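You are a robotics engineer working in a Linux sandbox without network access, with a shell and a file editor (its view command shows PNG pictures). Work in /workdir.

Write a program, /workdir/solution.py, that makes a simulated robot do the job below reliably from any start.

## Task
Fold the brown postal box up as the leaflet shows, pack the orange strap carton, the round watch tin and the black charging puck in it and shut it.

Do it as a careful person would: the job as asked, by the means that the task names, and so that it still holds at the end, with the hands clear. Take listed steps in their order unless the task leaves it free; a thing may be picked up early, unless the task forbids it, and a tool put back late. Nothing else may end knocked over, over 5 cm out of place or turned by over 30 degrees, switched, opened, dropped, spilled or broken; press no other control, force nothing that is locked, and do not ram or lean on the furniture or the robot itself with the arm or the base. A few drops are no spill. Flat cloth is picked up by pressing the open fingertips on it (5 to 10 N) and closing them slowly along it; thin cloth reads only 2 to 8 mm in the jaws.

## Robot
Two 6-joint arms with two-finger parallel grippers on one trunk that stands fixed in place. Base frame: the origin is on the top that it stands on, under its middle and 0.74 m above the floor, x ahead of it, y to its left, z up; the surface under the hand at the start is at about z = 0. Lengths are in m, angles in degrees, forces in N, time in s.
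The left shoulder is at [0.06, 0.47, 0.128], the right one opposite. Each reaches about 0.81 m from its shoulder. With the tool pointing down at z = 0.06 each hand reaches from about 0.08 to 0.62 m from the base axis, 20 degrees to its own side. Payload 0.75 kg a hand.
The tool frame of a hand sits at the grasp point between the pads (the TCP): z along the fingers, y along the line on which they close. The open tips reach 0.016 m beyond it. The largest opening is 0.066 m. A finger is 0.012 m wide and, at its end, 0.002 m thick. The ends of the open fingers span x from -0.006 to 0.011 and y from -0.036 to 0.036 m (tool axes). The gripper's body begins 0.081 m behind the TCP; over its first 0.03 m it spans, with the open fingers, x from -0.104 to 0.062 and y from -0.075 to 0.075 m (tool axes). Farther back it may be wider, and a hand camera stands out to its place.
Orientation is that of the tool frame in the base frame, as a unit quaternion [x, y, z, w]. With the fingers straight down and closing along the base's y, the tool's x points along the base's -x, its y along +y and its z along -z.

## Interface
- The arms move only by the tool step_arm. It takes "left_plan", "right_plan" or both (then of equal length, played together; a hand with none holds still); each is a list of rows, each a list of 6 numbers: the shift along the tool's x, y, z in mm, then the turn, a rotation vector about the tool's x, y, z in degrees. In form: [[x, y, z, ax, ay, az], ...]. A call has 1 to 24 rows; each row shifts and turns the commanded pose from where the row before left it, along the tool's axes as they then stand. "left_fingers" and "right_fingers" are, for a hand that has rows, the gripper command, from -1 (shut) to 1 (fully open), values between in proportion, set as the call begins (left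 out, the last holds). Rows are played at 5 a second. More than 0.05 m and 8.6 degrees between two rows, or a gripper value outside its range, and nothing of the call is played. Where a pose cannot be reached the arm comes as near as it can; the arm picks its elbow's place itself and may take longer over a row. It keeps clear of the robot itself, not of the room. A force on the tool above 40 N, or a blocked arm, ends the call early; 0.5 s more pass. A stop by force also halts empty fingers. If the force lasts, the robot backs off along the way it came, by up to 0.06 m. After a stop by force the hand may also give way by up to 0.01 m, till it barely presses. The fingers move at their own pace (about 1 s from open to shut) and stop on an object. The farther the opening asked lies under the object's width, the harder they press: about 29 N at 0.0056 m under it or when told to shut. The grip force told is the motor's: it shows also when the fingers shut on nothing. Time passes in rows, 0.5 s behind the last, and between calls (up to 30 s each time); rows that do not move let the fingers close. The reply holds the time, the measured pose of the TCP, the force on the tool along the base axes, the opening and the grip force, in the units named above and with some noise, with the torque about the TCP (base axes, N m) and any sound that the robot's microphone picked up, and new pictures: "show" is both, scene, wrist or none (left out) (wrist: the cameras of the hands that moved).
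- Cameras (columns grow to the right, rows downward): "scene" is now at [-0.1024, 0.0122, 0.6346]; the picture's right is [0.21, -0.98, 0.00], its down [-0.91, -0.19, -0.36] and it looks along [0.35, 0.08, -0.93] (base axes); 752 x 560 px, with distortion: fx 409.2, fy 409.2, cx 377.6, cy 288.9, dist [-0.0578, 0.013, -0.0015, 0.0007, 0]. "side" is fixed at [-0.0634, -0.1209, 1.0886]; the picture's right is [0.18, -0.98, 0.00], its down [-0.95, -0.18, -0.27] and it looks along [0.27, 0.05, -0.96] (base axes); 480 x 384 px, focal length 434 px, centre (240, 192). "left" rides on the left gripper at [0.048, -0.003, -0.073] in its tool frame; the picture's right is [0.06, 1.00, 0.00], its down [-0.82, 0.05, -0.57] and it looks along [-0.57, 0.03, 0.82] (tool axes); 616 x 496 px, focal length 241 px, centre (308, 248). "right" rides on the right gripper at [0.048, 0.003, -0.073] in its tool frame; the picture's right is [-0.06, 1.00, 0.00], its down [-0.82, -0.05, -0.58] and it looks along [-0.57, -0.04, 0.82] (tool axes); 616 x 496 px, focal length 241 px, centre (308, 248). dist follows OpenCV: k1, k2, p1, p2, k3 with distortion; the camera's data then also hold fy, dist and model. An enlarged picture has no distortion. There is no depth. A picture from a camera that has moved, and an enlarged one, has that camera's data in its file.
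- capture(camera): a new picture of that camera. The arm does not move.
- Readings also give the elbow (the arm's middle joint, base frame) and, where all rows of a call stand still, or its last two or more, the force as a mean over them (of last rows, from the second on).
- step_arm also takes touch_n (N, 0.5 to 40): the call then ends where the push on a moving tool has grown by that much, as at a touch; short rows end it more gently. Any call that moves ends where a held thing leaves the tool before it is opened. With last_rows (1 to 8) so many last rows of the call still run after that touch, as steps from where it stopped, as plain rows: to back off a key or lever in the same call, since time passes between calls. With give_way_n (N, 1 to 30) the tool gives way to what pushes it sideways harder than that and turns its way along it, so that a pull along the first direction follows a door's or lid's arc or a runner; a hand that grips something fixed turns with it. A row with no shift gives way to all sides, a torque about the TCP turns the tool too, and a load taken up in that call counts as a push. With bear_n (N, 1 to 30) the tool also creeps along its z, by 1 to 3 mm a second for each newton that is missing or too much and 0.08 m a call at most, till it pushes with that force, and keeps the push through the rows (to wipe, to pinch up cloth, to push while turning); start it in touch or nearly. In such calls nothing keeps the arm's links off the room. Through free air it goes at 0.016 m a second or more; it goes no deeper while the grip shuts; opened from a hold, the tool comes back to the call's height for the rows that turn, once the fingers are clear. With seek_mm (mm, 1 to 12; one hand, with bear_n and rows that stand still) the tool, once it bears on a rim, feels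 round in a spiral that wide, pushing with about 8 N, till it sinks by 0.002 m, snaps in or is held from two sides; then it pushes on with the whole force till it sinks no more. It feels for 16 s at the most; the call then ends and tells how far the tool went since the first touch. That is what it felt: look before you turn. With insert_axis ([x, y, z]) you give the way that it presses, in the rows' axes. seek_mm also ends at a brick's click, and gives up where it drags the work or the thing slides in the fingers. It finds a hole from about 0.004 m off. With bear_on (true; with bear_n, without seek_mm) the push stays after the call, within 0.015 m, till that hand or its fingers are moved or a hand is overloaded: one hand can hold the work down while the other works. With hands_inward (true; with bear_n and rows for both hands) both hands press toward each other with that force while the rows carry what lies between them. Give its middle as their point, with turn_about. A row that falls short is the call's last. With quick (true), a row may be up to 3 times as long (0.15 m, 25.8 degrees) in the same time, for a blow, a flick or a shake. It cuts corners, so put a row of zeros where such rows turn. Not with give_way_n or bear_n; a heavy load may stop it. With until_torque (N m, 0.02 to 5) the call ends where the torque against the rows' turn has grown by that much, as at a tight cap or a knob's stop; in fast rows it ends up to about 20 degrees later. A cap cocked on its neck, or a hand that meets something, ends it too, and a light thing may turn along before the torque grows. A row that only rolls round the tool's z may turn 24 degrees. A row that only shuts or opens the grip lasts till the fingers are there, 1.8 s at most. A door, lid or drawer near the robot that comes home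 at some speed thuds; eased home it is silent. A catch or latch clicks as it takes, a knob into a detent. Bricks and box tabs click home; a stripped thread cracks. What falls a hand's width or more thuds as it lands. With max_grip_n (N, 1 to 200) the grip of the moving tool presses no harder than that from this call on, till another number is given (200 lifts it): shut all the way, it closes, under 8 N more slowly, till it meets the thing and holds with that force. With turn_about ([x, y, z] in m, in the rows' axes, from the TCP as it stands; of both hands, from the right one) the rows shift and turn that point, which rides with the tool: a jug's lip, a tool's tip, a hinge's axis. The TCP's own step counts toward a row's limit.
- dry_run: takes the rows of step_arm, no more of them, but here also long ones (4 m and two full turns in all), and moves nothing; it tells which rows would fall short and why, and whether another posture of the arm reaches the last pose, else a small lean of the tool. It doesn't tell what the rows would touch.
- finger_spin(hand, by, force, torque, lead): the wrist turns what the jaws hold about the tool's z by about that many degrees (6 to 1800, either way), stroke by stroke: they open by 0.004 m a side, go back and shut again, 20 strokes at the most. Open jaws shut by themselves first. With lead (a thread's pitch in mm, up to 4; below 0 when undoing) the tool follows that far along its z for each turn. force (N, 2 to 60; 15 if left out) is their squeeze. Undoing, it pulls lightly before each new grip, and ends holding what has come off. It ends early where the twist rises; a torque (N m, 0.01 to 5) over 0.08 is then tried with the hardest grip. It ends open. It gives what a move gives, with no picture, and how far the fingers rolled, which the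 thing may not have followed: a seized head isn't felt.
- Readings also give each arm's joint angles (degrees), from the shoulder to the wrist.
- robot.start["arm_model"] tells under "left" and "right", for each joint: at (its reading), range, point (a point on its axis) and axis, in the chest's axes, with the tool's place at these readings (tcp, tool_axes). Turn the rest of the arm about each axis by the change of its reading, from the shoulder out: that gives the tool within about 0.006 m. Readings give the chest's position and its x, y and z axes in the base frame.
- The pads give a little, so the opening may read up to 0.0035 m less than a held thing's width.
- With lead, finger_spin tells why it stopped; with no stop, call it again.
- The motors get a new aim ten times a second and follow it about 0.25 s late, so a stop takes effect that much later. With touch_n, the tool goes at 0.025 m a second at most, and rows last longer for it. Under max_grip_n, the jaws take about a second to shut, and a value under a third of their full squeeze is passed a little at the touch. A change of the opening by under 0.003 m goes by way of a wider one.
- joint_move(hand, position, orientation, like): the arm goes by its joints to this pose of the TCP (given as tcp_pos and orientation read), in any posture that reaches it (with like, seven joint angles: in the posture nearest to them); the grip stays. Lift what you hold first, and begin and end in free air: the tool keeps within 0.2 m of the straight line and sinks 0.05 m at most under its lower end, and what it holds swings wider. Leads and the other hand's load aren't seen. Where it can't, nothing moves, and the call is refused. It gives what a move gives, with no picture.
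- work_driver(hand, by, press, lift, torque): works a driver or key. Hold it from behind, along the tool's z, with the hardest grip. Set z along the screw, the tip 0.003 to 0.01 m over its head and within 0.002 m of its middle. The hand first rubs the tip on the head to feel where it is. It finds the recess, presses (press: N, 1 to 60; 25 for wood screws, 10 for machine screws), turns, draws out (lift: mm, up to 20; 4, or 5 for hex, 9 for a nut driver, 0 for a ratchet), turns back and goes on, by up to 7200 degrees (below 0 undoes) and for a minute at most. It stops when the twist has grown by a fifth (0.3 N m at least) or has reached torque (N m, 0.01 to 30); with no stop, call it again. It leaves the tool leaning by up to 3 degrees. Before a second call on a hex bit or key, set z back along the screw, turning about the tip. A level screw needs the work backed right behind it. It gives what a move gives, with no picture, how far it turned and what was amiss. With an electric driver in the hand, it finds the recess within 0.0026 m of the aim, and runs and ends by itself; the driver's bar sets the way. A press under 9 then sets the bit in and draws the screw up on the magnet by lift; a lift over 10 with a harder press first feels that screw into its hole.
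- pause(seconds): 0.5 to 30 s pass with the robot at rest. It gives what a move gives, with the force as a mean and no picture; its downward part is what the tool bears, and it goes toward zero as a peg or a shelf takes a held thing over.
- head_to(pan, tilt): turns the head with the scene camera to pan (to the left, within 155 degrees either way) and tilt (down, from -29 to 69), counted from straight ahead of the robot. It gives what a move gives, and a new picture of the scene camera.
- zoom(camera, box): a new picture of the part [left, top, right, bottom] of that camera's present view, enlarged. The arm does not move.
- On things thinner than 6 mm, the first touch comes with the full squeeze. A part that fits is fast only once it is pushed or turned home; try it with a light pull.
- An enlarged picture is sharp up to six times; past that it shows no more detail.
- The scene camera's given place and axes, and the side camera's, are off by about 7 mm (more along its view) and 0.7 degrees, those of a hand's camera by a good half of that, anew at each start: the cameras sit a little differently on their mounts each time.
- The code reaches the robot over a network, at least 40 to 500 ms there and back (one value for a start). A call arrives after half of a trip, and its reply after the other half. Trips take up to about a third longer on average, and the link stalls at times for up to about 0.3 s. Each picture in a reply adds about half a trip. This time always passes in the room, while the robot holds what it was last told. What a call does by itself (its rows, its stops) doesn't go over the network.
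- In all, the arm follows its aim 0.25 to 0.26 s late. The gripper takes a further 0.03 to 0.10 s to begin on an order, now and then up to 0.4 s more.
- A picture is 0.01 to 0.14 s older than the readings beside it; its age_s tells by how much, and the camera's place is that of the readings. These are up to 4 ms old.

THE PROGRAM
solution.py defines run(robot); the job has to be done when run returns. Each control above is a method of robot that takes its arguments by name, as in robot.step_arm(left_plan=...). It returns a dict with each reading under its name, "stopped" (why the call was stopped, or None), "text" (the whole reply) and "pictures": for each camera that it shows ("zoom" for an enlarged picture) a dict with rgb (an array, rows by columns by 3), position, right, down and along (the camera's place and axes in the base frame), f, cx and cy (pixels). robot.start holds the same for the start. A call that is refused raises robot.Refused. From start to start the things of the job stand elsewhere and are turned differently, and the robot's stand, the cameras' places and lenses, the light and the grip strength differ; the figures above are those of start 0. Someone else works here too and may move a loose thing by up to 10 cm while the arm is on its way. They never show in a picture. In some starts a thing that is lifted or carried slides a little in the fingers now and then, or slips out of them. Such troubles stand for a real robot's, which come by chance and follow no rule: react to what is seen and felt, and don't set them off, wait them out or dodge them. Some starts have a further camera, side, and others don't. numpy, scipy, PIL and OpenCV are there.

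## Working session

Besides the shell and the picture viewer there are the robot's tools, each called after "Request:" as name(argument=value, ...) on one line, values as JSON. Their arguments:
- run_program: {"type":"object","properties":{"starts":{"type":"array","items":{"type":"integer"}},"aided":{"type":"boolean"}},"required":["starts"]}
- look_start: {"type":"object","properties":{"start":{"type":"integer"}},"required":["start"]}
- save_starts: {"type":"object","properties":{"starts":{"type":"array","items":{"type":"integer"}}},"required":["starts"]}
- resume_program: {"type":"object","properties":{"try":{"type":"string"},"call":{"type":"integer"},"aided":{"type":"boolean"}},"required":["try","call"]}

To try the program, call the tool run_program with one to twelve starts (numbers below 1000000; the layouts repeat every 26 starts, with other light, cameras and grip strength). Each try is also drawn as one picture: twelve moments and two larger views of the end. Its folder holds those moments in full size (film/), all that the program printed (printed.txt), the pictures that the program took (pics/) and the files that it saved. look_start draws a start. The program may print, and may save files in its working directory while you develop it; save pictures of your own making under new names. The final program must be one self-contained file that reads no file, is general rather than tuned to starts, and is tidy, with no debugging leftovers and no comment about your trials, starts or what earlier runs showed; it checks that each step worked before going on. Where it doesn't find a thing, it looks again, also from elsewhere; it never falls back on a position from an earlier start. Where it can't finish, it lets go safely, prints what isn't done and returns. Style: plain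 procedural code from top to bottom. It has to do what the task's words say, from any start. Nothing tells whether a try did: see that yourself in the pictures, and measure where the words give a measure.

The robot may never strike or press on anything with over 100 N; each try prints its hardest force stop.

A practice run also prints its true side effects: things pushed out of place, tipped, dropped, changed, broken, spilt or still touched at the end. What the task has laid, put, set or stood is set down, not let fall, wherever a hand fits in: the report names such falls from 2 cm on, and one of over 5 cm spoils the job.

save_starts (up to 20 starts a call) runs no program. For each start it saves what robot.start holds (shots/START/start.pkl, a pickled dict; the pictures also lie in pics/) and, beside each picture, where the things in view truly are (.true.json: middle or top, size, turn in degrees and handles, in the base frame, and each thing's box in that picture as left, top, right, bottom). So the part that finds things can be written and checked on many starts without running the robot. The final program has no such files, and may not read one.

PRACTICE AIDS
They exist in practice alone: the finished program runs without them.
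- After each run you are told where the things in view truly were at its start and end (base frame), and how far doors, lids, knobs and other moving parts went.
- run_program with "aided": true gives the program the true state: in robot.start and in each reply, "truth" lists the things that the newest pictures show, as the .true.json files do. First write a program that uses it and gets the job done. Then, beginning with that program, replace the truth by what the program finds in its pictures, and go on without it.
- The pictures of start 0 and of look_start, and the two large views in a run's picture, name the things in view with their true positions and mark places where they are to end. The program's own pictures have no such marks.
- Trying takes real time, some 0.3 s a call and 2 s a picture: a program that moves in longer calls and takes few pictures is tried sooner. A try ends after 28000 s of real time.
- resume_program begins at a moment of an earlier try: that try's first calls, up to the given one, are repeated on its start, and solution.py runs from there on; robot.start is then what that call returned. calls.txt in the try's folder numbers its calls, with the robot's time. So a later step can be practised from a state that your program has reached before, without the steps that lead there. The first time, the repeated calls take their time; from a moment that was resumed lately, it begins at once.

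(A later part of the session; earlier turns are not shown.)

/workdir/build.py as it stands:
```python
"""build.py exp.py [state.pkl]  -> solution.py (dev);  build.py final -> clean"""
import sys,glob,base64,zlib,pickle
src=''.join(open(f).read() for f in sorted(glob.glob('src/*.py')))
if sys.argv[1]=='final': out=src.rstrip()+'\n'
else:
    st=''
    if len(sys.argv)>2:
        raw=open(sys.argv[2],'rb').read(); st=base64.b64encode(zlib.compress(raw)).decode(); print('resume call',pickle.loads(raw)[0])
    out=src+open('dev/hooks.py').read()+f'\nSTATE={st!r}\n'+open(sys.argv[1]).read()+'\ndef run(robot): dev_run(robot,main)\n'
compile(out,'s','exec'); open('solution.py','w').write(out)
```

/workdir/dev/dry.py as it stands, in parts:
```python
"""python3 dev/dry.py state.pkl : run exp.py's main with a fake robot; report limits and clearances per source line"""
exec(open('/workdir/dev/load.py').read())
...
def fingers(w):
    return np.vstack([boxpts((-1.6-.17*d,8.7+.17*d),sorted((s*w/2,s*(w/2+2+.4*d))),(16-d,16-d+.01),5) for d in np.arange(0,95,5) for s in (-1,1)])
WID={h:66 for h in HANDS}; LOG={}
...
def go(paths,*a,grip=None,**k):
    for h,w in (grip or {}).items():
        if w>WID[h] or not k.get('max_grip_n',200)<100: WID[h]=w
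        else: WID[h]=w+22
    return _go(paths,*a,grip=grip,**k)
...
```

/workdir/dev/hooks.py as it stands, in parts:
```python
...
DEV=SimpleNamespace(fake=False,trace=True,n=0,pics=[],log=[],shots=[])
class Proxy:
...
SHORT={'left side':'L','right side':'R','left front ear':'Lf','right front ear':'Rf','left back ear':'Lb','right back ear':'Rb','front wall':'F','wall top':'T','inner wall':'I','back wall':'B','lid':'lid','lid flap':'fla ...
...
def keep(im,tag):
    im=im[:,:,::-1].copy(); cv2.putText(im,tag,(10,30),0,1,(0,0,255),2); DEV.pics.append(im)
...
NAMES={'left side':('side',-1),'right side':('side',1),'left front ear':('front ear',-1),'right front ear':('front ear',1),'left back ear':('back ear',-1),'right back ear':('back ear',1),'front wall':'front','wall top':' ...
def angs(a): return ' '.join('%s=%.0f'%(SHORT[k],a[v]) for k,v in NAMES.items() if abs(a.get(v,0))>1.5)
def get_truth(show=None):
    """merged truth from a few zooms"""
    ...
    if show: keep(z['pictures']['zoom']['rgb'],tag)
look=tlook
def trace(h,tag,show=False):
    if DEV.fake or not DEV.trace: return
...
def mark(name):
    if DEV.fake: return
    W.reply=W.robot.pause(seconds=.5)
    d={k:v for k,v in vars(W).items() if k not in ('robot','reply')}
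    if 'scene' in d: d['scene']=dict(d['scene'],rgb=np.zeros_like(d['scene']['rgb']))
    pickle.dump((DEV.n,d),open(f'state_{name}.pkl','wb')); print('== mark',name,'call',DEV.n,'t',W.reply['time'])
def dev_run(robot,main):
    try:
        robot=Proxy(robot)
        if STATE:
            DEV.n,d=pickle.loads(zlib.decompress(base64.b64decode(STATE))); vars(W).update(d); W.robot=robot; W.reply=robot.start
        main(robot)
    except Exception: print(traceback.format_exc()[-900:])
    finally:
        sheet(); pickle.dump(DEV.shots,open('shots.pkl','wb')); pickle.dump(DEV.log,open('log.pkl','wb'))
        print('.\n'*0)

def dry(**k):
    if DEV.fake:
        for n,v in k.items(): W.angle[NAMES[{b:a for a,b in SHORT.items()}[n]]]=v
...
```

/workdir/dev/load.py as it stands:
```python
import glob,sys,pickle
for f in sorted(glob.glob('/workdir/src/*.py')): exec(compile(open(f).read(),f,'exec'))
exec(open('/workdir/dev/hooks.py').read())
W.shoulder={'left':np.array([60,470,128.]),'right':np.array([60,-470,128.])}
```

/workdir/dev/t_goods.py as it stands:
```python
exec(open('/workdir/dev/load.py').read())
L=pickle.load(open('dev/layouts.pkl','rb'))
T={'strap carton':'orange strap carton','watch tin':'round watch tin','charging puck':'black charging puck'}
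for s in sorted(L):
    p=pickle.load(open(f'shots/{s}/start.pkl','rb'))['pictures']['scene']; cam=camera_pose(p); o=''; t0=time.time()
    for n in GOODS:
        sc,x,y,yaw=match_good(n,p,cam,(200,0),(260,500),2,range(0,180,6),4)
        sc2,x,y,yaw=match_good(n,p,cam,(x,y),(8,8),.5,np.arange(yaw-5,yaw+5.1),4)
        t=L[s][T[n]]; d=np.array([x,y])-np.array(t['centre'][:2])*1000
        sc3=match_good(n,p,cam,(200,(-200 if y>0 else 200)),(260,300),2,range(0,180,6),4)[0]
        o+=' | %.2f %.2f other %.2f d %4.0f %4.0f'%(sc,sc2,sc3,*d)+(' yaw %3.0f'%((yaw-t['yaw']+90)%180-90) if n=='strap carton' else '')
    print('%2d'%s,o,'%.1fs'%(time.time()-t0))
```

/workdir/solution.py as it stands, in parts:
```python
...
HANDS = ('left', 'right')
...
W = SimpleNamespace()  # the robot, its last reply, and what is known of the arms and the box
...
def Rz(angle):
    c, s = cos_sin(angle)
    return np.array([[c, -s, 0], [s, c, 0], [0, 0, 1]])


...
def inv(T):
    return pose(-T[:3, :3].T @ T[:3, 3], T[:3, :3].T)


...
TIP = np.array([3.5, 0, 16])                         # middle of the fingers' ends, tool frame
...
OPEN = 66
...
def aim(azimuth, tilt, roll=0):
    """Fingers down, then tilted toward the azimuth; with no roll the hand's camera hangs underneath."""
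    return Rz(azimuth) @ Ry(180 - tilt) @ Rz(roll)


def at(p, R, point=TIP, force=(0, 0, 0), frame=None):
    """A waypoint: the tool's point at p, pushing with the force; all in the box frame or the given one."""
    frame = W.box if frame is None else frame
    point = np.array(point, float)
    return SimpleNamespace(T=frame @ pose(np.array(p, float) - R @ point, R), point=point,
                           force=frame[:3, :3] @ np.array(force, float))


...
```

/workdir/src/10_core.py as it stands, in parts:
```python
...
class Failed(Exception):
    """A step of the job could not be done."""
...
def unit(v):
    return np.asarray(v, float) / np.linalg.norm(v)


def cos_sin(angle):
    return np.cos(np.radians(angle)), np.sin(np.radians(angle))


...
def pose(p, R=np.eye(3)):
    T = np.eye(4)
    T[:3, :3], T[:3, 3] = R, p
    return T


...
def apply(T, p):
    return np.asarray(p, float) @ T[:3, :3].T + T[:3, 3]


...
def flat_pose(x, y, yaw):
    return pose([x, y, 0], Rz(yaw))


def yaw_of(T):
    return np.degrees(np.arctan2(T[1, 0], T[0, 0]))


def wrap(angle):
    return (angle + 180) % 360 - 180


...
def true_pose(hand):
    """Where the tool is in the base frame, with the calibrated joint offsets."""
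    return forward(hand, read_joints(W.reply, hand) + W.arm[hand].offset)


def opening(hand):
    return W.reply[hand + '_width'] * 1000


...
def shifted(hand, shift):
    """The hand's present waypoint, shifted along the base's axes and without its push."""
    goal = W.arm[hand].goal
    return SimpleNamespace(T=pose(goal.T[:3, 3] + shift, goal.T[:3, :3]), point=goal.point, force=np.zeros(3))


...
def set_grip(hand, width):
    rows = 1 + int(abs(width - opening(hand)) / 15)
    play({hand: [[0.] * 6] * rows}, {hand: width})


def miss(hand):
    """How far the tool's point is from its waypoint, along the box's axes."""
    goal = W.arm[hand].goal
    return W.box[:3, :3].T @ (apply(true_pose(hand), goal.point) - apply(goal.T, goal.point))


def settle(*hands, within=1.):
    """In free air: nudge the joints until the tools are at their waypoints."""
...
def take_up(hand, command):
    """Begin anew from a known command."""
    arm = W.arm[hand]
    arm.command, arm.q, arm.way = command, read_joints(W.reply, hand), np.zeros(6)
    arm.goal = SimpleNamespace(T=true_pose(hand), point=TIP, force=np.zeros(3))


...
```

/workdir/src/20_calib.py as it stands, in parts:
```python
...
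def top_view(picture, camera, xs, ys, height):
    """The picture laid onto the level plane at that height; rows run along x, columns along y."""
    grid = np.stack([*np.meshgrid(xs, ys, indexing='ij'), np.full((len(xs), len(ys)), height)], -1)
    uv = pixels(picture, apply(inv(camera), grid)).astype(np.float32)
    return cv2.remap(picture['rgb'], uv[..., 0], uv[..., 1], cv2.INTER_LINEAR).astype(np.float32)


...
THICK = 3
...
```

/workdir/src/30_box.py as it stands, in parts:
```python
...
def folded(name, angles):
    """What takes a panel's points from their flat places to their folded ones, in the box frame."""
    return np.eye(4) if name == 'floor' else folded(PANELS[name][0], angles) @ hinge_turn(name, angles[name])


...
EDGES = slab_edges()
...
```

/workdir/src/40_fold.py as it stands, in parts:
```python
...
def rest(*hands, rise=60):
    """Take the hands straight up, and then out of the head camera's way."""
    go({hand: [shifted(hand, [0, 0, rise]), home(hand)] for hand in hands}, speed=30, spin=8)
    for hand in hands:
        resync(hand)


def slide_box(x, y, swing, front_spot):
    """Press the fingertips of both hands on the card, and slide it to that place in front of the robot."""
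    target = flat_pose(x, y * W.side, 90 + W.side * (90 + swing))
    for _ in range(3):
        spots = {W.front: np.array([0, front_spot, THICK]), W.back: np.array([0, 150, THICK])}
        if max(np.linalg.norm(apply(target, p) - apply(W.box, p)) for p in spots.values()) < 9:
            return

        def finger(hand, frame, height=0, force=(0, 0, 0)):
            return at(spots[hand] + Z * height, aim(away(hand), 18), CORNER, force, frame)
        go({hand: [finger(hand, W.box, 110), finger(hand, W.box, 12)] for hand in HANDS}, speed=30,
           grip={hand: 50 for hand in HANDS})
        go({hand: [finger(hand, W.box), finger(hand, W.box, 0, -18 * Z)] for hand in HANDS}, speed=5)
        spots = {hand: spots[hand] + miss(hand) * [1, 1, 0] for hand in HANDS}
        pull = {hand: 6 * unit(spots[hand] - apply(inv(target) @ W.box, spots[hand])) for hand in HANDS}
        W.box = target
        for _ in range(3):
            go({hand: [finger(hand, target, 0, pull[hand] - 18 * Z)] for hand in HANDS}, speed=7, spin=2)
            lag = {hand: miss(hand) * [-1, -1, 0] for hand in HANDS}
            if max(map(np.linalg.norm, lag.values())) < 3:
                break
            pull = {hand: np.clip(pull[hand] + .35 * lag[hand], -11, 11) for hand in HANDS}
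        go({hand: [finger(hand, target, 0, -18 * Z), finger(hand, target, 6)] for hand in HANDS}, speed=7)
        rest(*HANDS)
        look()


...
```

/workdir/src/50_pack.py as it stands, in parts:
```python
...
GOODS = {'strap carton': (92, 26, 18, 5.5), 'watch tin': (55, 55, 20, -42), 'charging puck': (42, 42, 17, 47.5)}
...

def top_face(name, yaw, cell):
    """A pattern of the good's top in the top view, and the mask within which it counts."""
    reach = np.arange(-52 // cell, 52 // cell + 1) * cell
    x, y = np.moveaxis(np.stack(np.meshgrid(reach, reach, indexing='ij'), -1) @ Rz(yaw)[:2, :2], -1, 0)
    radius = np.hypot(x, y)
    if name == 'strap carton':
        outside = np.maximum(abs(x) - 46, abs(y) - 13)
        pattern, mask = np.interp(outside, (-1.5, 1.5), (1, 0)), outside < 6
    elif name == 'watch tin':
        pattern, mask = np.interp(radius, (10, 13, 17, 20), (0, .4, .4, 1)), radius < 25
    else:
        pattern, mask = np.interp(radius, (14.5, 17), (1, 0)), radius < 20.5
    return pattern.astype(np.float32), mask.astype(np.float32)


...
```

```bash
cd /workdir; python3 - <<'E'
s=open('src/50_pack.py').read()
a=s.index('def top_face')
s=s[:a]+'''# the round goods' tops: radius, and red, green and blue there
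RINGS = {'watch tin': [(0, 110, 110, 110), (4, 62, 62, 62), (8.5, 45, 45, 45), (12, 135, 130, 128), (15.5, 100, 65, 62),
                       (17.5, 110, 80, 76), (20, 165, 165, 165), (25, 160, 160, 160)],
         'charging puck': [(0, 140, 140, 140), (14, 140, 140, 140), (17, 50, 50, 50), (20.5, 45, 45, 45)]}


def top_face(name, yaw, cell):
    """A pattern of the good's top in the top view, and the mask within which it counts."""
    half = (GOODS[name][0] / 2 + 7) // cell
    reach = np.arange(-half, half + 1) * cell
    x, y = np.moveaxis(np.stack(np.meshgrid(reach, reach, indexing='ij'), -1) @ Rz(yaw)[:2, :2], -1, 0)
    if name in RINGS:
        radii, *colours = np.transpose(RINGS[name])
        pattern = np.dstack([np.log(np.interp(np.hypot(x, y), radii, colour) + 15) for colour in colours])
        mask = np.hypot(x, y) < radii[-1]
    else:
        outside = np.maximum(abs(x) - GOODS[name][0] / 2, abs(y) - GOODS[name][1] / 2)
        pattern, mask = np.interp(outside, (-1.5, 1.5), (1, 0)), outside < 6
    return pattern.astype(np.float32), mask.astype(np.float32)


def match_good(name, picture, camera, middle, reach, cell, yaws, floor):
    """The best match for a good's top within reach of that point: its score, x, y and yaw."""
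    xs, ys = (np.arange(m - r, m + r, cell) for m, r in zip(middle, np.add(reach, GOODS[name][0] / 2 + 7)))
    view = top_view(picture, camera, xs, ys, floor + GOODS[name][2])
    if name in RINGS:
        feature = np.log(cv2.GaussianBlur(view, (0, 0), 1 / cell) + 15)
    else:
        orange = view[..., 0] / 255 * (view[..., 2] < .3 * view[..., 0] - 5)
        feature = cv2.morphologyEx(orange, cv2.MORPH_CLOSE, np.ones((2 * int(6 / cell) + 1,) * 2))
    feature[::2] += .08  # a ripple, so that plain ground matches nothing
    best = (0, *middle, 0)
    for yaw in [0] if name in RINGS else yaws:
        pattern, mask = top_face(name, yaw, cell)
        score = np.nan_to_num(cv2.matchTemplate(feature, pattern, cv2.TM_CCOEFF_NORMED, mask=mask))
        i, j = np.unravel_index(score.argmax(), score.shape)
        best = max(best, (score[i, j], xs[i + len(mask) // 2], ys[j + len(mask) // 2], yaw))
    return best
'''
open('src/50_pack.py','w').write(s)
E
python3 dev/t_goods.py
```

```text
 0  | 0.91 0.94 other 0.11 d  -16   -2 yaw  -1 | 0.81 0.83 other 0.50 d  -14    1 | 0.94 0.95 other 0.51 d  -17   -2 1.8s
 1  | 0.94 0.96 other 0.11 d   -4    4 yaw   0 | 0.79 0.81 other 0.56 d   -0    6 | 0.95 0.96 other 0.57 d   -0    4 1.8s
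 2  | 0.93 0.94 other 0.11 d  -15   -2 yaw   0 | 0.72 0.72 other 0.52 d  -13    0 | 0.95 0.96 other 0.65 d  -12   -2 1.9s
 3  | 0.90 0.92 other 0.11 d    2   -4 yaw   0 | 0.82 0.83 other 0.51 d    4   -2 | 0.97 0.98 other 0.55 d    2   -3 1.8s
 4  | 0.93 0.93 other 0.11 d   -2    8 yaw   0 | 0.80 0.85 other 0.49 d   -0   10 | 0.97 0.97 other 0.50 d   -1    9 1.8s
 5  | 0.94 0.94 other 0.11 d  -13  -14 yaw   0 | 0.76 0.77 other 0.51 d  -10  -10 | 0.93 0.95 other 0.55 d  -10  -13 1.8s
 6  | 0.92 0.95 other 0.11 d    5    2 yaw   0 | 0.81 0.82 other 0.48 d    7    0 | 0.97 0.98 other 0.53 d    6    2 1.8s
 7  | 0.93 0.94 other 0.11 d   -0    2 yaw   1 | 0.80 0.82 other 0.59 d    2    3 | 0.95 0.97 other 0.58 d    2    4 1.8s
 8  | 0.92 0.94 other 0.11 d   -8  -13 yaw   0 | 0.77 0.78 other 0.50 d   -6   -9 | 0.95 0.95 other 0.52 d   -6  -13 1.8s
 9  | 0.93 0.94 other 0.11 d   -8   10 yaw   0 | 0.82 0.82 other 0.55 d   -6   12 | 0.94 0.96 other 0.58 d   -6   13 1.8s
10  | 0.90 0.92 other 0.11 d   -8    1 yaw   1 | 0.76 0.79 other 0.56 d   -6    4 | 0.95 0.97 other 0.65 d   -7    2 1.8s
11  | 0.90 0.93 other 0.11 d   -3   -4 yaw   0 | 0.76 0.80 other 0.50 d   -1   -2 | 0.95 0.96 other 0.48 d   -0   -2 1.9s
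12  | 0.94 0.95 other 0.11 d   -8   -8 yaw   0 | 0.78 0.80 other 0.51 d   -8   -6 | 0.96 0.97 other 0.57 d   -6   -6 1.9s
13  | 0.87 0.90 other 0.11 d  -11  -10 yaw   0 | 0.70 0.73 other 0.49 d   -8   -8 | 0.93 0.95 other 0.52 d  -10  -10 1.8s
14  | 0.89 0.90 other 0.11 d    2  -12 yaw  -1 | 0.79 0.80 other 0.52 d    4   -9 | 0.96 0.96 other 0.50 d    4  -10 1.8s
15  | 0.74 0.82 other 0.11 d    4  -10 yaw  -1 | 0.77 0.77 other 0.50 d    7   -7 | 0.94 0.96 other 0.51 d   10   -6 1.8s
16  | 0.96 0.96 other 0.11 d   -2   12 yaw   1 | 0.76 0.77 other 0.49 d   -1   16 | 0.93 0.97 other 0.56 d   -1   13 1.8s
17  | 0.67 0.71 other 0.11 d  -10   -5 yaw  -2 | 0.82 0.84 other 0.54 d   -4   -4 | 0.96 0.97 other 0.56 d   -4   -3 1.8s
18  | 0.92 0.93 other 0.11 d   -6    4 yaw   0 | 0.82 0.83 other 0.54 d   -5    6 | 0.92 0.97 other 0.50 d   -4    6 1.8s
19  | 0.94 0.95 other 0.11 d   -3    2 yaw  -1 | 0.77 0.78 other 0.50 d    0    4 | 0.96 0.97 other 0.60 d   -2    4 1.7s
20  | 0.93 0.95 other 0.11 d    7   -2 yaw  -1 | 0.70 0.72 other 0.50 d   10   -0 | 0.94 0.95 other 0.52 d   10   -2 1.8s
21  | 0.94 0.94 other 0.11 d  -14    9 yaw   0 | 0.78 0.81 other 0.51 d  -14   10 | 0.94 0.97 other 0.55 d  -11   10 1.8s
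22  | 0.93 0.95 other 0.11 d   14   -4 yaw   0 | 0.74 0.75 other 0.51 d   15   -2 | 0.94 0.97 other 0.52 d   16   -2 1.8s
23  | 0.92 0.95 other 0.11 d   10    2 yaw   0 | 0.80 0.80 other 0.51 d   12    8 | 0.94 0.97 other 0.50 d   12    2 1.8s
24  | 0.92 0.92 other 0.11 d   -8    3 yaw   0 | 0.77 0.78 other 0.53 d   -5    4 | 0.95 0.96 other 0.56 d   -8    4 1.8s
25  | 0.90 0.94 other 0.11 d    6   -6 yaw   0 | 0.80 0.80 other 0.48 d    9   -4 | 0.96 0.97 other 0.50 d    8   -6 1.8s
```

```bash
cd /workdir; python3 - <<'E'
s=open('src/50_pack.py').read()
s=s.replace('''        pattern = np.dstack([np.log(np.interp(np.hypot(x, y), radii, colour) + 15) for colour in colours])
''','''        pattern = shade_and_redness(np.dstack([np.interp(np.hypot(x, y), radii, colour) for colour in colours]))
''')
s=s.replace('''        feature = np.log(cv2.GaussianBlur(view, (0, 0), 1 / cell) + 15)
''','''        feature = shade_and_redness(cv2.GaussianBlur(view, (0, 0), 1 / cell))
''')
s=s.replace('''        orange = view[..., 0] / 255 * (view[..., 2] < .3 * view[..., 0] - 5)
''','''        orange = view[..., 0] / 255 * np.clip(2.7 - 6 * (view[..., 2] + 8) / (view[..., 0] + 8), 0, 1)
''')
s=s.replace('''def top_face(''','''def shade_and_redness(rgb):
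    red, green = np.log(rgb[..., 0] + 15), np.log(rgb[..., 1] + 15)
    return np.dstack([green, 3 * (red - green)])


def top_face(''')
open('src/50_pack.py','w').write(s)
E
python3 dev/t_goods.py | awk '{print $1,$3,$4,$6,"|",$13,$14,$16,"|",$21,$22,$24}' | column -c 200
```

```text
bash: column: command not found
```

```bash
cd /workdir; python3 dev/t_goods.py | awk '{printf "%s: %s %s %s | %s %s %s | %s %s %s%s",$1,$3,$4,$6,$13,$14,$16,$21,$22,$24,(NR%2?"      ":"\n")}'
```

```text
0: 0.92 0.95 0.11 | 0.84 0.87 0.38 | 0.93 0.95 0.47      1: 0.94 0.97 0.25 | 0.81 0.83 0.37 | 0.94 0.95 0.49
2: 0.95 0.95 0.12 | 0.79 0.80 0.36 | 0.94 0.95 0.60      3: 0.92 0.93 0.19 | 0.83 0.84 0.37 | 0.96 0.97 0.49
4: 0.94 0.95 0.21 | 0.81 0.88 0.37 | 0.96 0.97 0.46      5: 0.96 0.96 0.19 | 0.75 0.78 0.36 | 0.92 0.94 0.51
6: 0.94 0.96 0.44 | 0.85 0.87 0.34 | 0.96 0.97 0.51      7: 0.94 0.95 0.21 | 0.81 0.83 0.39 | 0.94 0.96 0.53
8: 0.96 0.96 0.16 | 0.79 0.80 0.37 | 0.94 0.95 0.50      9: 0.94 0.95 0.17 | 0.86 0.85 0.38 | 0.93 0.95 0.53
10: 0.92 0.94 0.16 | 0.76 0.80 0.36 | 0.94 0.97 0.59      11: 0.92 0.94 0.17 | 0.79 0.82 0.36 | 0.94 0.96 0.46
12: 0.94 0.96 0.19 | 0.81 0.84 0.38 | 0.95 0.96 0.54      13: 0.93 0.94 0.12 | 0.76 0.79 0.36 | 0.93 0.94 0.51
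14: 0.91 0.93 0.22 | 0.80 0.81 0.37 | 0.95 0.95 0.47      15: 0.92 0.95 0.23 | 0.76 0.76 0.35 | 0.94 0.95 0.49
16: 0.97 0.97 0.12 | 0.83 0.83 0.35 | 0.93 0.97 0.54      17: 0.85 0.89 0.13 | 0.82 0.84 0.38 | 0.95 0.96 0.52
18: 0.93 0.94 0.18 | 0.84 0.85 0.37 | 0.92 0.96 0.47      19: 0.95 0.96 0.20 | 0.82 0.82 0.37 | 0.96 0.96 0.59
20: 0.95 0.96 0.29 | 0.72 0.74 0.36 | 0.93 0.94 0.50      21: 0.92 0.94 0.44 | 0.82 0.87 0.39 | 0.93 0.97 0.51
22: 0.95 0.96 0.25 | 0.80 0.81 0.37 | 0.93 0.96 0.48      23: 0.92 0.95 0.26 | 0.85 0.85 0.38 | 0.94 0.96 0.47
24: 0.92 0.94 0.22 | 0.84 0.86 0.41 | 0.94 0.95 0.49      25: 0.92 0.96 0.11 | 0.83 0.83 0.36 | 0.95 0.96 0.48
```

```bash
cd /workdir; cat > src/50_pack.py <<'E'


# ---------------------------------------------------------------- finding the goods

# each good's size, its place across the box (counted toward the robot), and the least score of a match
GOODS = {'strap carton': SimpleNamespace(length=92, width=26, height=18, place=5.5, least=.7),
         'watch tin': SimpleNamespace(length=55, width=55, height=20, place=-42, least=.58),
         'charging puck': SimpleNamespace(length=42, width=42, height=17, place=47.5, least=.75)}
# the round goods' tops: radius, and red, green and blue there
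RINGS = {'watch tin': [(0, 110, 110, 110), (4, 62, 62, 62), (8.5, 45, 45, 45), (12, 135, 130, 128), (15.5, 100, 65, 62),
                       (17.5, 110, 80, 76), (20, 165, 165, 165), (25, 160, 160, 160)],
         'charging puck': [(0, 140, 140, 140), (14, 140, 140, 140), (17, 50, 50, 50), (20.5, 45, 45, 45)]}


def shade_and_redness(rgb):
    red, green = np.log(rgb[..., 0] + 15), np.log(rgb[..., 1] + 15)
    return np.dstack([green, 3 * (red - green)])


def top_face(name, yaw, cell):
    """A pattern of the good's top in the top view, and the mask within which it counts."""
    half = (GOODS[name].length / 2 + 7) // cell
    reach = np.arange(-half, half + 1) * cell
    x, y = np.moveaxis(np.stack(np.meshgrid(reach, reach, indexing='ij'), -1) @ Rz(yaw)[:2, :2], -1, 0)
    if name in RINGS:
        radii, *colours = np.transpose(RINGS[name])
        pattern = shade_and_redness(np.dstack([np.interp(np.hypot(x, y), radii, colour) for colour in colours]))
        mask = np.hypot(x, y) < radii[-1]
    else:
        outside = np.maximum(abs(x) - GOODS[name].length / 2, abs(y) - GOODS[name].width / 2)
        pattern, mask = np.interp(outside, (-1.5, 1.5), (1, 0)), outside < 6
    return pattern.astype(np.float32), mask.astype(np.float32)


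def match_good(name, picture, camera, middle, reach, cell, yaws):
    """The best match for a good's top within reach of that point: its score, x, y and yaw."""
    xs, ys = (np.arange(m - r, m + r, cell) for m, r in zip(middle, np.add(reach, GOODS[name].length / 2 + 7)))
    view = top_view(picture, camera, xs, ys, THICK + GOODS[name].height)
    if name in RINGS:
        feature = shade_and_redness(cv2.GaussianBlur(view, (0, 0), 1 / cell))
    else:
        orange = view[..., 0] / 255 * np.clip(2.7 - 6 * (view[..., 2] + 8) / (view[..., 0] + 8), 0, 1)
        feature = cv2.morphologyEx(orange, cv2.MORPH_CLOSE, np.ones((2 * int(6 / cell) + 1,) * 2))
    feature[::2] += .08  # a ripple, so that plain ground matches nothing
    best = (0, *middle, 0)
    for yaw in [0] if name in RINGS else yaws:
        pattern, mask = top_face(name, yaw, cell)
        score = np.nan_to_num(cv2.matchTemplate(feature, pattern, cv2.TM_CCOEFF_NORMED, mask=mask))
        i, j = np.unravel_index(score.argmax(), score.shape)
        best = max(best, (score[i, j], xs[i + len(mask) // 2], ys[j + len(mask) // 2], yaw))
    return best


def locate(name, picture, camera, middle=(200, 0), reach=(260, 520)):
    """The good's pose in the base frame, or None."""
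    _, x, y, yaw = match_good(name, picture, camera, middle, reach, 2, range(0, 180, 6))
    score, x, y, yaw = match_good(name, picture, camera, (x, y), (5, 5), .5, np.arange(yaw - 5, yaw + 6))
    note('  locate', name, '%.2f' % score, x, y, yaw)
    return flat_pose(x, y, yaw) if score > GOODS[name].least else None


def hand_view(hand):
    return W.robot.capture(camera=hand)['pictures'][hand], true_pose(hand) @ W.arm[hand].mount


def find_good(name):
    """Look for a good with the head camera, and failing that from above with the hands' cameras."""
    good = locate(name, W.robot.capture(camera='scene')['pictures']['scene'], W.head)
    for hand, x, y in (W.front, 150, 290), (W.front, 260, 170), (W.back, 150, 290):
        if good is None:
            side = 1 if hand == 'left' else -1
            go({hand: [at([x, y * side, 230], aim(-60 * side, -25), frame=np.eye(4))]}, speed=30, spin=8, wait=1)
            good = locate(name, *hand_view(hand))
            rest(hand, rise=0)
    if good is None:
        raise Failed(f'the {name} was not found')
    return good


# ---------------------------------------------------------------- packing

LEAN = -12        # the hand leans away from its camera's side, which keeps that off the robot
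GRASP, CARRY = 7.5, 68  # height of the fingertips at a good, and on the way over the walls


def cylinder(x, y, radius, heights):
    return np.array([[x + radius * c, y + radius * s, z] for c, s in zip(*cos_sin(np.arange(0, 360, 10))) for z in heights])


def obstacles(others):
    """Points on the box's edges, the other goods, the robot's post and the arm's own base."""
    points = [apply(W.box @ folded(name, W.angle), rim[0]) for name, rim in EDGES]
    for name, good in others.items():
        size = GOODS[name]
        points += [cylinder(*apply(good, X * along)[:2], size.width / 2, [THICK + size.height])
                   for along in np.linspace(-.5, .5, 7) * (size.length - size.width)]
    return np.vstack(points + [cylinder(0, 0, 55, range(0, 300, 10)), cylinder(*W.shoulder[W.front][:2], 75, range(20, 200, 10))])


def room(goal, width, points):
    """How far the hand at that waypoint keeps from the points."""
    x, y, z = apply(inv(goal.T), points).T
    depth = TIP[2] - z
    fingers = np.max([-depth, abs(x - TIP[0]) - 5 - .17 * depth, .85 * (abs(y) - width / 2 - 2 - .62 * depth), depth - 97], 0)
    body = np.max([81 - depth, x - 62, np.maximum(-104 - x, np.minimum(-35 - x, 101 - depth)), abs(y) - 55], 0)
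    return min(fingers.min(), body.min())


def over(good, azimuth, height, force=(0, 0, 0)):
    """The fingertips at that height over a good, so that the leaning fingers cross its middle."""
    R = aim(azimuth, LEAN)
    return at(good[:3, 3] + height * Z + R[:, 2] * [7, 7, 0], R, TIP, force, np.eye(4))


def grasps(name, good, others):
    """The hand's azimuths that fit the good, the roomiest and most direct ones first."""
    ahead, points = -45 * W.side, obstacles(others)
    turns = range(-110, 111, 20) if name in RINGS else [wrap(yaw_of(good) + half - ahead) for half in (0, 180)]
    return sorted([ahead + t for t in turns if abs(t) < 115],
                  key=lambda a: abs(a - ahead) / 50 - min(room(over(good, a, GRASP), min(GOODS[name].width + 16, OPEN), points), 12))


def holds(name):
    return -6 < opening(W.front) - GOODS[name].width < 3 and W.reply[W.front + '_finger_force'] > 8


def pick_up(name, good, azimuth):
    """Hover over a good, look at it again from close by, and grip it. Returns its pose and the hand's azimuth."""
    hand = W.front
    go({hand: [over(good, azimuth, 130), over(good, azimuth, 55)]}, speed=25, spin=8,
       grip={hand: min(GOODS[name].width + 16, OPEN)}, wait=1)
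    seen = locate(name, *hand_view(hand), good[:2, 3], (14, 14))
    swing = 0 if seen is None else wrap(2 * (yaw_of(seen) - yaw_of(good))) / 2
    if seen is None or abs(swing) > 15:
        raise Failed(f'the {name} has been moved')
    azimuth += swing
    go({hand: [over(seen, azimuth, 32)]}, speed=8)
    settle(hand)
    go({hand: [over(seen, azimuth, GRASP)]}, speed=5, wait=1)
    note('  at', name, miss(hand))
    if miss(hand)[2] > 5:
        raise Failed(f'the fingers did not get down beside the {name}')
    set_grip(hand, 0)
    go({hand: [over(seen, azimuth, 38)]}, speed=8)
    if not holds(name):
        raise Failed(f'the {name} was not gripped')
    return seen, azimuth


def set_down(name, place, azimuth):
    """Lower the held good onto its place, let go of it, and rise."""
    hand = W.front
    go({hand: [over(place, azimuth, CARRY)]}, speed=15)
    settle(hand)
    go({hand: [over(place, azimuth, 30)]}, speed=7)
    settle(hand, within=1.5)
    go({hand: [over(place, azimuth, GRASP - 1, -2 * Z)]}, speed=4, wait=1)
    note('  down', name, miss(hand), opening(hand))
    if miss(hand)[2] > 11:
        raise Failed(f'the {name} did not get down to its place')
    go({hand: [over(place, azimuth, GRASP - 1)]}, grip={hand: min(GOODS[name].width + 10, OPEN)}, wait=3)
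    go({hand: [over(place, azimuth, 45)]}, speed=8)
    rest(hand)


def place_for(name):
    """Where the good belongs, and the hand's azimuth there: the carton lengthwise in the middle, a round good on each side."""
    place = W.box @ flat_pose(GOODS[name].place * W.side, 0 if name not in RINGS else 12, 90)
    return place, wrap(yaw_of(W.box) + (90 + 90 * W.side if name in RINGS else 90))


def is_inside(name, good, margin):
    size, T = GOODS[name], inv(W.box) @ good
    reach = [size.width / 2] * 2 if name in RINGS else abs(T[:2, :2]) @ [size.length / 2, size.width / 2]
    return (abs(T[:2, 3]) + reach < np.add([73, 53], margin)).all()


def pack(name, others):
    """Put a good in its place in the box; one that was moved or has slipped is looked for anew. Returns its pose."""
    for attempt in range(7):
        look()
        good, (place, turned) = find_good(name), place_for(name)
        off = inv(W.box) @ good - inv(W.box) @ place
        if is_inside(name, good, 3) and (abs(off[0, 3]) < 4.5 or attempt > 3):
            return good
        options = grasps(name, good, others)
        azimuth = options[attempt // 2 % len(options)]
        try:
            good, azimuth = pick_up(name, good, azimuth)
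            way = place[:3, 3] - good[:3, 3]
            near = pose(way * max(0, 1 - 200 / np.linalg.norm(way))) @ good
            go({W.front: [over(near, azimuth, 38), over(near, azimuth, CARRY)]}, speed=15)
            set_down(name, place, turned)
        except Failed as trouble:
            print(f'Packing the {name} again: {trouble}')
            if holds(name):
                go({W.front: [shifted(W.front, Z * (CARRY - apply(true_pose(W.front), TIP)[2]))]}, speed=8)
                set_down(name, good, azimuth)
            let_go()
    raise Failed(f'the {name} could not be packed')


def pack_goods():
    goods = {name: find_good(name) for name in GOODS}
    for _ in range(2):
        for name in GOODS:
            goods[name] = pack(name, {other: good for other, good in goods.items() if other != name})
        look()
        if all(is_inside(name, find_good(name), 5) for name in GOODS):
            return
    raise Failed('the goods do not all lie in the box')
E
python3 - <<'E'
s=open('src/40_fold.py').read()
s=s.replace('''def slide_box(''','''def let_go():
    """After trouble: loosen both hands' grip, draw the fingers back along themselves, and go to rest."""
    for _ in range(3):
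        try:
            for hand in HANDS:
                take_up(hand, W.arm[hand].command)
            low = [hand for hand in HANDS if W.arm[hand].goal.T[2, 3] < 200]
            if low:
                go({hand: [shifted(hand, [0, 0, 1])] for hand in low}, wait=3, max_grip_n=200,
                   grip={hand: min(opening(hand) + 12 * (W.reply[hand + '_finger_force'] > 3), OPEN) for hand in low})
                go({hand: [shifted(hand, 35 * unit(Z - W.arm[hand].goal.T[:3, 2]))] for hand in low}, speed=6)
            return rest(*HANDS)
        except Stopped:
            continue


def slide_box(''')
open('src/40_fold.py','w').write(s)
s=open('dev/hooks.py').read()
s=s.replace('''look=tlook
''','''real_look=look; real_track=track
def track(picture,camera,box,angles,ranges):
    r=real_track(picture,camera,box,angles,ranges); DEV.last=(picture,camera,box,dict(angles),ranges,r); return r
def note(*a):
    if not DEV.fake: print(*['%.1f'%x if isinstance(x,float) else x for x in a])
def look(ranges=None,show=False):
    if DEV.fake: return
    before=W.box
    try: real_look(ranges)
    finally:
        p,cam,b0,a0,rg,(b1,a1,share)=DEV.last; D=inv(before)@W.box; s=''; rec=dict(tag='t%d'%W.reply['time'],p=p,cam=cam,box=b0,ang=a0,ranges=rg,fit=(b1,a1,share))
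        if DEV.aided:
            B,a,t,z=get_truth()
            if B is not None:
                E=inv(B)@W.box; rec.update(tbox=B,tang=dict(a))
                s='| err %.0f,%.0f,%.1f | true %s %s'%(*E[:2,3],yaw_of(E),' '.join('%s=%.0f'%(SHORT[k],a[v]) for k,v in NAMES.items() if v in a and (abs(a[v]-W.angle[v])>2.5 or v in (ranges or {}))),'TILT %s'%t['brown postal box']['tilt'] if t['brown postal box']['tilt'] else '')
        DEV.shots.append(rec)
        print('LOOK t%d'%W.reply['time'],'%.0f,%.0f,%.0f mv %.0f,%.0f,%.0f sh %.2f'%(*W.box[:2,3],yaw_of(W.box)%360,*D[:2,3],yaw_of(D),share),angs({k:W.angle[k] for k in ranges or {}}),s)
        if show or share<.5: keep(p['rgb'],rec['tag'])
''')
s=s.replace("        robot=Proxy(robot)\n","        robot=Proxy(robot); DEV.aided='truth' in robot.start\n")
open('dev/hooks.py','w').write(s)
s=open('dev/dry.py').read()
s=s.replace("s*(w/2+2+.4*d)","s*(w/2+min(42,2+.62*d))")
open('dev/dry.py','w').write(s)
E
cat > exp.py <<'E'
def main(robot):
    DEV.aided=True
    look({'back':(15,50),'lid':(-5,15),'flap':(40,90)},True)
    pack_goods(); look(None,True); mark('packed')
E
python3 build.py exp.py runs/047_start0/state_wings.pkl; cat runs/044_start0/printed.txt | cut -c1-170 | head -60
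```

```text
resume call 565
LOOK  659.6 box 164,-0,179 moved -6,12,-1 Lf=90 Rf=90 Lb=85 F=89 T=89 I=90 
LOOK  678.1 box 160,9,179 moved -2,3,-1 Lf=90 Rf=90 Lb=85 F=89 T=89 I=90 
== mark slid call 438 t 680.2
   lean a 3.0 phi 13.5 Fz 12.5 in [3.2 1.4 1.9] out [-23.5   8.3] w 27.4 g 1.5 dbox -0,4,-0 I=90 flap=3
LOOK pry flap 702.7 box 160,8,179 moved -0,1,-0 Lf=90 Rf=90 Lb=85 Rb=86 F=89 T=89 I=90 flap=3 
   lean a 22.3 phi 14.2 Fz 24.3 in [5.8 1.  1.3] out [-37.8  12.4] w 45.0 g 11.1 dbox 0,0,-0 I=90 flap=22
   lean a 35.2 phi 25.2 Fz 25.6 in [5.6 0.8 2.1] out [-34.2  20.8] w 43.9 g 8.2 dbox 0,0,-0 I=90 flap=35
   lean a 46.4 phi 34.7 Fz 28.8 in [6.  0.9 2.4] out [-29.2  26.8] w 42.8 g 5.1 dbox 0,0,-0 I=90 flap=46
   lean a 62.5 phi 49.0 Fz 29.6 in [6.5 0.9 2.9] out [-20.5  33.8] w 41.0 g 2.6 dbox 0,0,-0 I=90 flap=62
LOOK pry flap 736.0 box 160,9,179 moved 0,-1,-0 Lf=90 Rf=90 Lb=85 Rb=86 F=89 T=89 I=90 flap=34 
== mark flap call 482 t 738.1
  gripped miss [1.  2.6 0. ] w 2 dbox 0,0,-0 L=90 R=90 Lb=85 Rb=86 F=89 T=89 I=90 flap=69
  up miss [ 4.8 -1.2 -0.9] w 2 dbox -1,-0,1 L=90 R=90 Lb=89 Rb=89 F=89 T=89 I=90 B=83 lid=12 flap=-3
LOOK back 782.0 box 161,9,180 moved -1,-0,1 Lf=90 Rf=90 Lb=86 Rb=86 F=89 T=89 I=90 B=38 lid=4 flap=9 
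== mark back call 508 t 784.3
  wing gripped miss [ 1.1 -0.4 -2. ] w 2 dbox 0,0,-0 L=90 R=90 Lf=90 Lb=86 Rb=86 F=89 T=89 I=90 B=37 lid=4
  wing over miss [ 0.3  1.8 -2.5] w 2 dbox 0,0,-0 L=90 R=90 Lb=86 Rb=86 F=89 T=89 I=90 B=37 lid=3 flap=-16 Lw=139
  wing gripped miss [ 0.1 -0.6 -1.1] w 2 dbox 0,0,-0 L=90 R=90 Rf=90 Lb=86 Rb=86 F=89 T=89 I=90 B=39 lid=4
  wing over miss [ 0.4  1.4 -2.1] w 2 dbox 0,0,-0 L=90 R=90 Lb=86 Rb=86 F=89 T=89 I=90 B=36 lid=6 flap=-20 Rw=139
  flap over miss [-0.4  0.8  0.4] w 2 dbox -1,-0,0 L=90 Lb=86 Rb=86 F=89 T=89 I=90 B=13 lid=4 flap=118 Lw=81 Rw=81
  flap up miss [ 0.7 -1.  -0.2] w 2 dbox -1,-0,0 L=90 R=90 Lb=87 Rb=88 F=89 T=89 I=90 B=59 lid=7 flap=68 Rw=81
LOOK wings 907.0 box 162,9,180 moved -1,-0,0 Lf=90 Rf=90 Lb=86 Rb=86 F=89 T=89 I=90 B=27 lid=4 flap=68 Lw=80 Rw=81 
== mark wings call 567 t 909.0
```

Request:
resume_program(try="047_start0", call=565, aided=true)

```text
start 0: the program ran to its end; ended at 1023 s after 136 calls; force stops 0; side effects: none; picture: runs/050_start0/film.png
truly, at the start (base frame, m): brown postal box middle [0.195, -0.045, 0.002], turned 164.0 degrees; orange strap carton middle [0.11, 0.253, 0.013], turned 111.0 degrees; brown postal box inside top [0.195, -0.047, 0.003], turned 164.0 degrees; round watch tin middle [0.038, 0.229, 0.014], turned 108.0 degrees; black charging puck middle [0.179, 0.275, 0.013], turned 108.0 degrees; brown postal box left lid wing middle [0.239, -0.254, 0.002], turned to 0.0 degrees (shut 90.0, open 0.0); goods tray middle [0.11, 0.253, 0.006], turned 108.0 degrees; brown postal box lid flap middle [0.12, -0.307, 0.002], turned to 0.0 degrees (shut 90.0, open 0.0); brown postal box left back ear middle [0.275, -0.167, 0.002], turned to 0.0 degrees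 (shut 90.0, open 0.0); brown postal box inner wall middle [0.236, 0.099, 0.002], turned to 0.0 degrees (shut 90.0, open 0.0); brown postal box lid middle [0.144, -0.224, 0.002], turned to 0.0 degrees (shut 90.0, open 0.0); brown postal box wall top middle [0.229, 0.073, 0.002], turned to -0.0 degrees (shut 90.0, open 0.0); brown postal box front wall middle [0.221, 0.047, 0.002], turned to -0.0 degrees (shut 90.0, open 0.0); brown postal box left front ear middle [0.328, 0.018, 0.002], turned to -0.0 degrees (shut 90.0, open 0.0); brown postal box right front ear middle [0.116, 0.079, 0.002], turned to -0.0 degrees (shut 90.0, open 0.0); postal box leaflet middle [0.464, -0.016, 0.133], turned -83.0 degrees
truly, at the end (base frame, m): brown postal box middle [0.168, 0.007, 0.002], turned 180.0 degrees; orange strap carton middle [0.162, 0.006, 0.012], turned 90.0 degrees; brown postal box inside top [0.168, 0.005, 0.003], turned 180.0 degrees; round watch tin middle [0.211, -0.006, 0.013], turned 163.0 degrees; black charging puck middle [0.12, -0.006, 0.012], turned 163.0 degrees; brown postal box lid flap middle [0.166, -0.219, 0.11], turned to 68.4 degrees (shut 90.0, open 0.0); brown postal box left lid wing middle [0.249, -0.159, 0.074], turned to 87.6 degrees (shut 90.0, open 0.0); brown postal box lid middle [0.167, -0.165, 0.057], turned to 4.1 degrees (shut 90.0, open 0.0); goods tray middle [0.11, 0.253, 0.006], turned 108.0 degrees; brown postal box right lid wing middle [0.084, -0.158, 0.074], turned to 87.6 degrees (shut 90.0, open 0.0); brown postal box wall top middle [0.168, 0.076, 0.05], turned to 88.7 degrees (shut 90.0, open 0.0); brown postal box front wall middle [0.168, 0.079, 0.026], turned to 89.4 degrees (shut 90.0, open 0.0); brown postal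 box back wall middle [0.167, -0.086, 0.012], turned to 26.6 degrees (shut 90.0, open 0.0); brown postal box inner wall middle [0.168, 0.072, 0.026], turned to 90.5 degrees (shut 90.0, open 0.0); brown postal box left back ear middle [0.227, -0.064, 0.026], turned to 85.4 degrees (shut 90.0, open 0.0); brown postal box right back ear middle [0.108, -0.063, 0.026], turned to 86.2 degrees (shut 90.0, open 0.0)
truly, parts that move: brown postal box left lid wing turns from 90 (shut) to 0 (open) degrees: 0 at the start, 0 to 87.6 on the way, 87.6 at the end; brown postal box lid flap turns from 90 (shut) to 0 (open) degrees: 0 at the start, 0 to 68.4 on the way, 68.4 at the end; brown postal box left back ear turns from 90 (shut) to 0 (open) degrees: 0 at the start, 0 to 85.6 on the way, 85.4 at the end; brown postal box inner wall turns from 90 (shut) to 0 (open) degrees: 0 at the start, 0 to 90.5 on the way, 90.5 at the end; brown postal box lid turns from 90 (shut) to 0 (open) degrees: 0 at the start, 0 to 4.3 on the way, 4.1 at the end; brown postal box wall top turns from 90 (shut) to 0 (open) degrees: -0 at the start, -0 to 88.7 on the way, 88.7 at the end; brown postal box front wall turns from 90 (shut) to 0 (open) degrees: -0 at the start, -0 to 89.4 on the way, 89.4 at the end; brown postal box left front ear turns from 90 (shut) to 0 (open) degrees: -0 at the start, -0 to 89.6 on the way, 89.6 at the end
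LOOK t909 162,8,180 mv 0,2,-0 sh 0.74 B=26 lid=6 flap=69 | err 0,2,-0.3 | true B=27 lid=4 flap=68 
  locate strap carton 0.95 102.5 253.0 111
  locate watch tin 0.90 31.5 230.5 0
  locate charging puck 0.96 172.0 277.0 0
LOOK t909 162,8,180 mv 0,0,0 sh 0.74  | err 0,2,-0.3 | true  
  locate strap carton 0.95 102.5 253.0 111
  locate strap carton 0.95 104.5 254.5 111
  at strap carton [-0.2  0.1  0.4]
  down strap carton [ 0.2 -1.  -0.3] 24.8
LOOK t946 162,8,180 mv 0,-0,-0 sh 0.77  | err 0,2,-0.3 | true  
  locate strap carton 0.93 155.5 8.5 90
LOOK t946 162,8,180 mv -0,-0,-0 sh 0.75  | err 0,2,-0.3 | true  
  locate watch tin 0.90 31.5 230.5 0
  locate watch tin 0.86 32.5 231.0 0
  at watch tin [-0.9  0.2 -0.2]
  down watch tin [-1.3  0.6 -0.3] 52.6
LOOK t984 162,7,180 mv 0,1,-0 sh 0.69  | err 0,2,-0.5 | true  
  locate watch tin 0.86 206.0 -4.5 0
LOOK t984 162,7,180 mv 0,0,0 sh 0.67  | err 0,2,-0.5 | true  
  locate charging puck 0.97 172.0 277.0 0
  locate charging puck 0.95 171.5 276.0 0
  at charging puck [0.3 0.3 0.6]
  down charging puck [ 1.4 -0.3 -0.8] 40.3
LOOK t1016 162,7,180 mv -0,-0,-0 sh 0.74  | err 0,2,-0.5 | true  
  locate charging puck 0.90 114.0 -5.5 0
LOOK t1016 162,7,180 mv 0,0,0 sh 0.66  | err 0,2,-0.5 | true  
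  locate strap carton 0.95 155.5 7.5 90
  locate watch tin 0.85 206.0 -4.5 0
  locate charging puck 0.90 114.5 -5.5 0
LOOK t1016 162,7,180 mv 0,-0,-0 sh 0.70  | err 0,2,-0.5 | true  
== mark packed call 701 t 1022.8
```

```bash
cd /workdir; cut -c1-220 runs/049_start0/printed.txt; cut -c1-200 runs/047_start0/printed.txt
```

```text
  lid44 miss [-0.1 -2.3  0.7] w 0 dbox 0,0,-0 L=89 Lb=90 Rb=90 F=90 T=89 I=90 B=90 lid=43 flap=68 Lw=88 Rw=88
  lid52 miss [ 1.7 -1.2 -0.2] w 0 dbox 0,0,-0 L=89 Lb=90 Rb=90 F=90 T=89 I=90 B=90 lid=51 flap=68 Lw=88 Rw=88
  lid60 miss [ 2.  -1.8 -0.4] w 0 dbox 0,0,-0 L=89 Lb=90 Rb=90 F=90 T=89 I=90 B=90 lid=60 flap=68 Lw=88 Rw=88
  tilt45 lid62 [-0.7, -2.3, 6.2] [0.0, 0.2, 15.8] miss [-0.5  1.   1.2] w 0 dbox 0,1,-0 L=89 Lb=90 Rb=90 F=90 T=89 I=90 B=90 lid=62 flap=68 Lw=88 Rw=88
  tilt35 lid61 [0.9, -1.7, 10.4] [-1.6, 6.0, 14.4] miss [-0.  0.  1.] w 0 dbox 0,0,-0 L=89 Lb=90 Rb=90 F=89 T=89 I=90 B=90 lid=59 flap=77 Lw=88 Rw=88
  tilt25 lid60 [1.3, -3.7, 9.6] [-2.3, 8.1, 17.5] miss [-0.1  0.1  0.7] w 0 dbox 0,0,-0 L=89 Lb=90 Rb=90 F=89 T=89 I=90 B=90 lid=58 flap=86 Lw=88 Rw=88
  tilt12 lid62 [0.6, -2.6, 8.8] [-2.2, 7.9, 16.6] miss [-0.   0.7  0.6] w 0 dbox 0,0,-0 L=89 Lb=90 Rb=90 F=90 T=89 I=90 B=90 lid=61 flap=102 Lw=88 Rw=88
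  tilt12 lid68 [0.1, -0.8, 4.6] [-1.5, 6.9, 17.5] miss [-0.   0.9  0.6] w 0 dbox 0,0,-0 L=89 Lb=89 Rb=89 F=90 T=89 I=90 B=86 lid=78 flap=103 Lw=88 Rw=88
  tilt12 lid74 [1.1, -3.0, 9.0] [-0.9, 7.3, 17.8] miss [-0.1  0.9  0.6] w 0 dbox 0,0,-0 L=89 Lb=89 Rb=89 F=90 T=89 I=90 B=86 lid=83 flap=104 Lw=88 Rw=88
   # lid74 dbox 0,0,-0 Rf=90 Lb=89 Rb=89 F=90 T=89 I=90 B=86 lid=83 flap=104 Lw=88 Rw=88
  tilt12 lid79 [0.0, -9.7, 16.3] [-1.2, 7.8, 18.2] miss [-0.1  0.1  0.7] w 0 dbox 0,0,-0 Rf=90 Lb=89 Rb=89 F=89 T=89 I=90 B=88 lid=82 flap=104 Lw=88 Rw=88
   # lid79 dbox 0,0,-0 Rf=90 Lb=89 Rb=89 F=89 T=89 I=90 B=88 lid=82 flap=104 Lw=88 Rw=88
   # free dbox 0,2,-0 L=89 R=90 Lb=89 Rb=89 T=89 I=90 B=87 lid=93 flap=87 Lw=88 Rw=88
   # down dbox 0,2,-0 L=90 R=90 Lb=89 Rb=89 T=89 I=90 B=88 lid=95 flap=84 Lw=88 Rw=88
LOOK shut 965.9 box 162,8,180 moved 0,2,-0 L=90 Lf=90 Rf=90 Lb=89 Rb=89 F=89 T=89 I=90 B=88 flap=84 
LOOK later 965.9 box 162,8,180 moved 0,0,-0 L=90 Lf=90 Rf=90 Lb=89 Rb=89 F=89 T=89 I=90 B=88 lid=95 flap=84 
== mark shut call 619 t 989.4

  wing over miss [-1.9  3.6 -4.1] w 2 dbox 0,0,-0 L=90 Lf=90 Lb=86 Rb=86 F=89 T=89 I=90 B=37 flap=-34 Lw=148
  wing over miss [ 4.5  3.8 -2.8] w 2 dbox -1,-1,-0 L=90 Rf=90 Lb=86 Rb=86 F=89 T=89 I=90 B=36 lid=2 flap=-34 Rw=148
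  flap over miss [ 0.1 -0.1  0.2] w 2 dbox -1,-1,-0 L=90 Lb=86 Rb=86 F=89 T=89 I=90 B=12 lid=4 flap=118 Lw=88 Rw=88
  flap up miss [ 0.4 -1.1 -0.7] w 2 dbox -1,-1,-0 L=90 R=90 Lb=87 Rb=88 F=89 T=89 I=90 B=58 lid=8 flap=69 Rw=88
LOOK wings 907.6 box 162,10,180 moved -1,-1,-0 Lf=90 Rf=90 Lb=86 Rb=86 F=89 T=89 I=90 B=27 lid=4 flap=68 Lw=88 Rw=88 
== mark wings call 565 t 909.7
   # up dbox 0,1,-0 L=89 R=90 Rf=90 F=90 T=89 I=90 B=85 lid=11 flap=68 Lw=88 Rw=88
   # lid40 dbox 0,1,-0 L=89 Rf=90 Lb=90 F=90 T=89 I=90 B=90 lid=39 flap=68 Lw=88 Rw=88
  lid45 miss [-0.4  0.2 -0.9] w 0 dbox 0,1,-0 L=89 Rf=90 Lb=90 F=90 T=89 I=90 B=90 lid=44 flap=68 Lw=88 Rw=88
  lid50 miss [ 1.4  1.8 -4.5] w 0 dbox 0,1,-0 L=89 Rf=90 Lb=90 F=90 T=89 I=90 B=90 lid=50 flap=68 Lw=88 Rw=88
  lid56 miss [ 1.1  1.7 -4.5] w 0 dbox 0,1,-0 L=89 Rf=90 Lb=90 F=90 T=89 I=90 B=90 lid=56 flap=68 Lw=88 Rw=88
   # lid56 dbox 0,1,-0 L=89 Rf=90 Lb=90 F=90 T=89 I=90 B=90 lid=56 flap=68 Lw=88 Rw=88
  lid56 miss [0.2 0.6 0.9] w 0 dbox 0,1,-0 L=89 Rf=90 Lb=90 F=90 T=89 I=90 B=90 lid=56 flap=68 Lw=88 Rw=88
last):
  File "solution.py", line 1043, in dev_run
    main(robot)
    ~~~~^^^^^^^
  File "solution.py", line 1066, in main
    shut_lid(); look('shut'); W.robot.pause(seconds=20); look('later'); mark('shut')
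    ~~~~~~~~^^
  File "solution.py", line 939, in shut_lid
    go({hand: [on_lid(89, a, 6) for a in (62, 69)]}, speed=5)
    ~~^^^^^^^^^^^^^^^^^^^^^^^^^^^^^^^^^^^^^^^^^^^^^^^^^^^^^^^
  File "solution.py", line 228, in go
    play({hand: plan + [[0.] * 6] * wait for hand, plan in rows.items()}, grip, **options)
    ~~~~^^^^^^^^^^^^^^^^^^^^^^^^^^^^^^^^^^^^^^^^^^^^^^^^^^^^^^^^^^^^^^^^^^^^^^^^^^^^^^^^^^
  File "solution.py", line 238, in play
    raise Stopped('the arm was ' + W.reply['stopped'])
<run_path>.Stopped: the arm was stopped in row 5 (right hand): the force on the tool passed its limit at 40 N (the readings are from after the stop); the commanded pose is now the measured one
```

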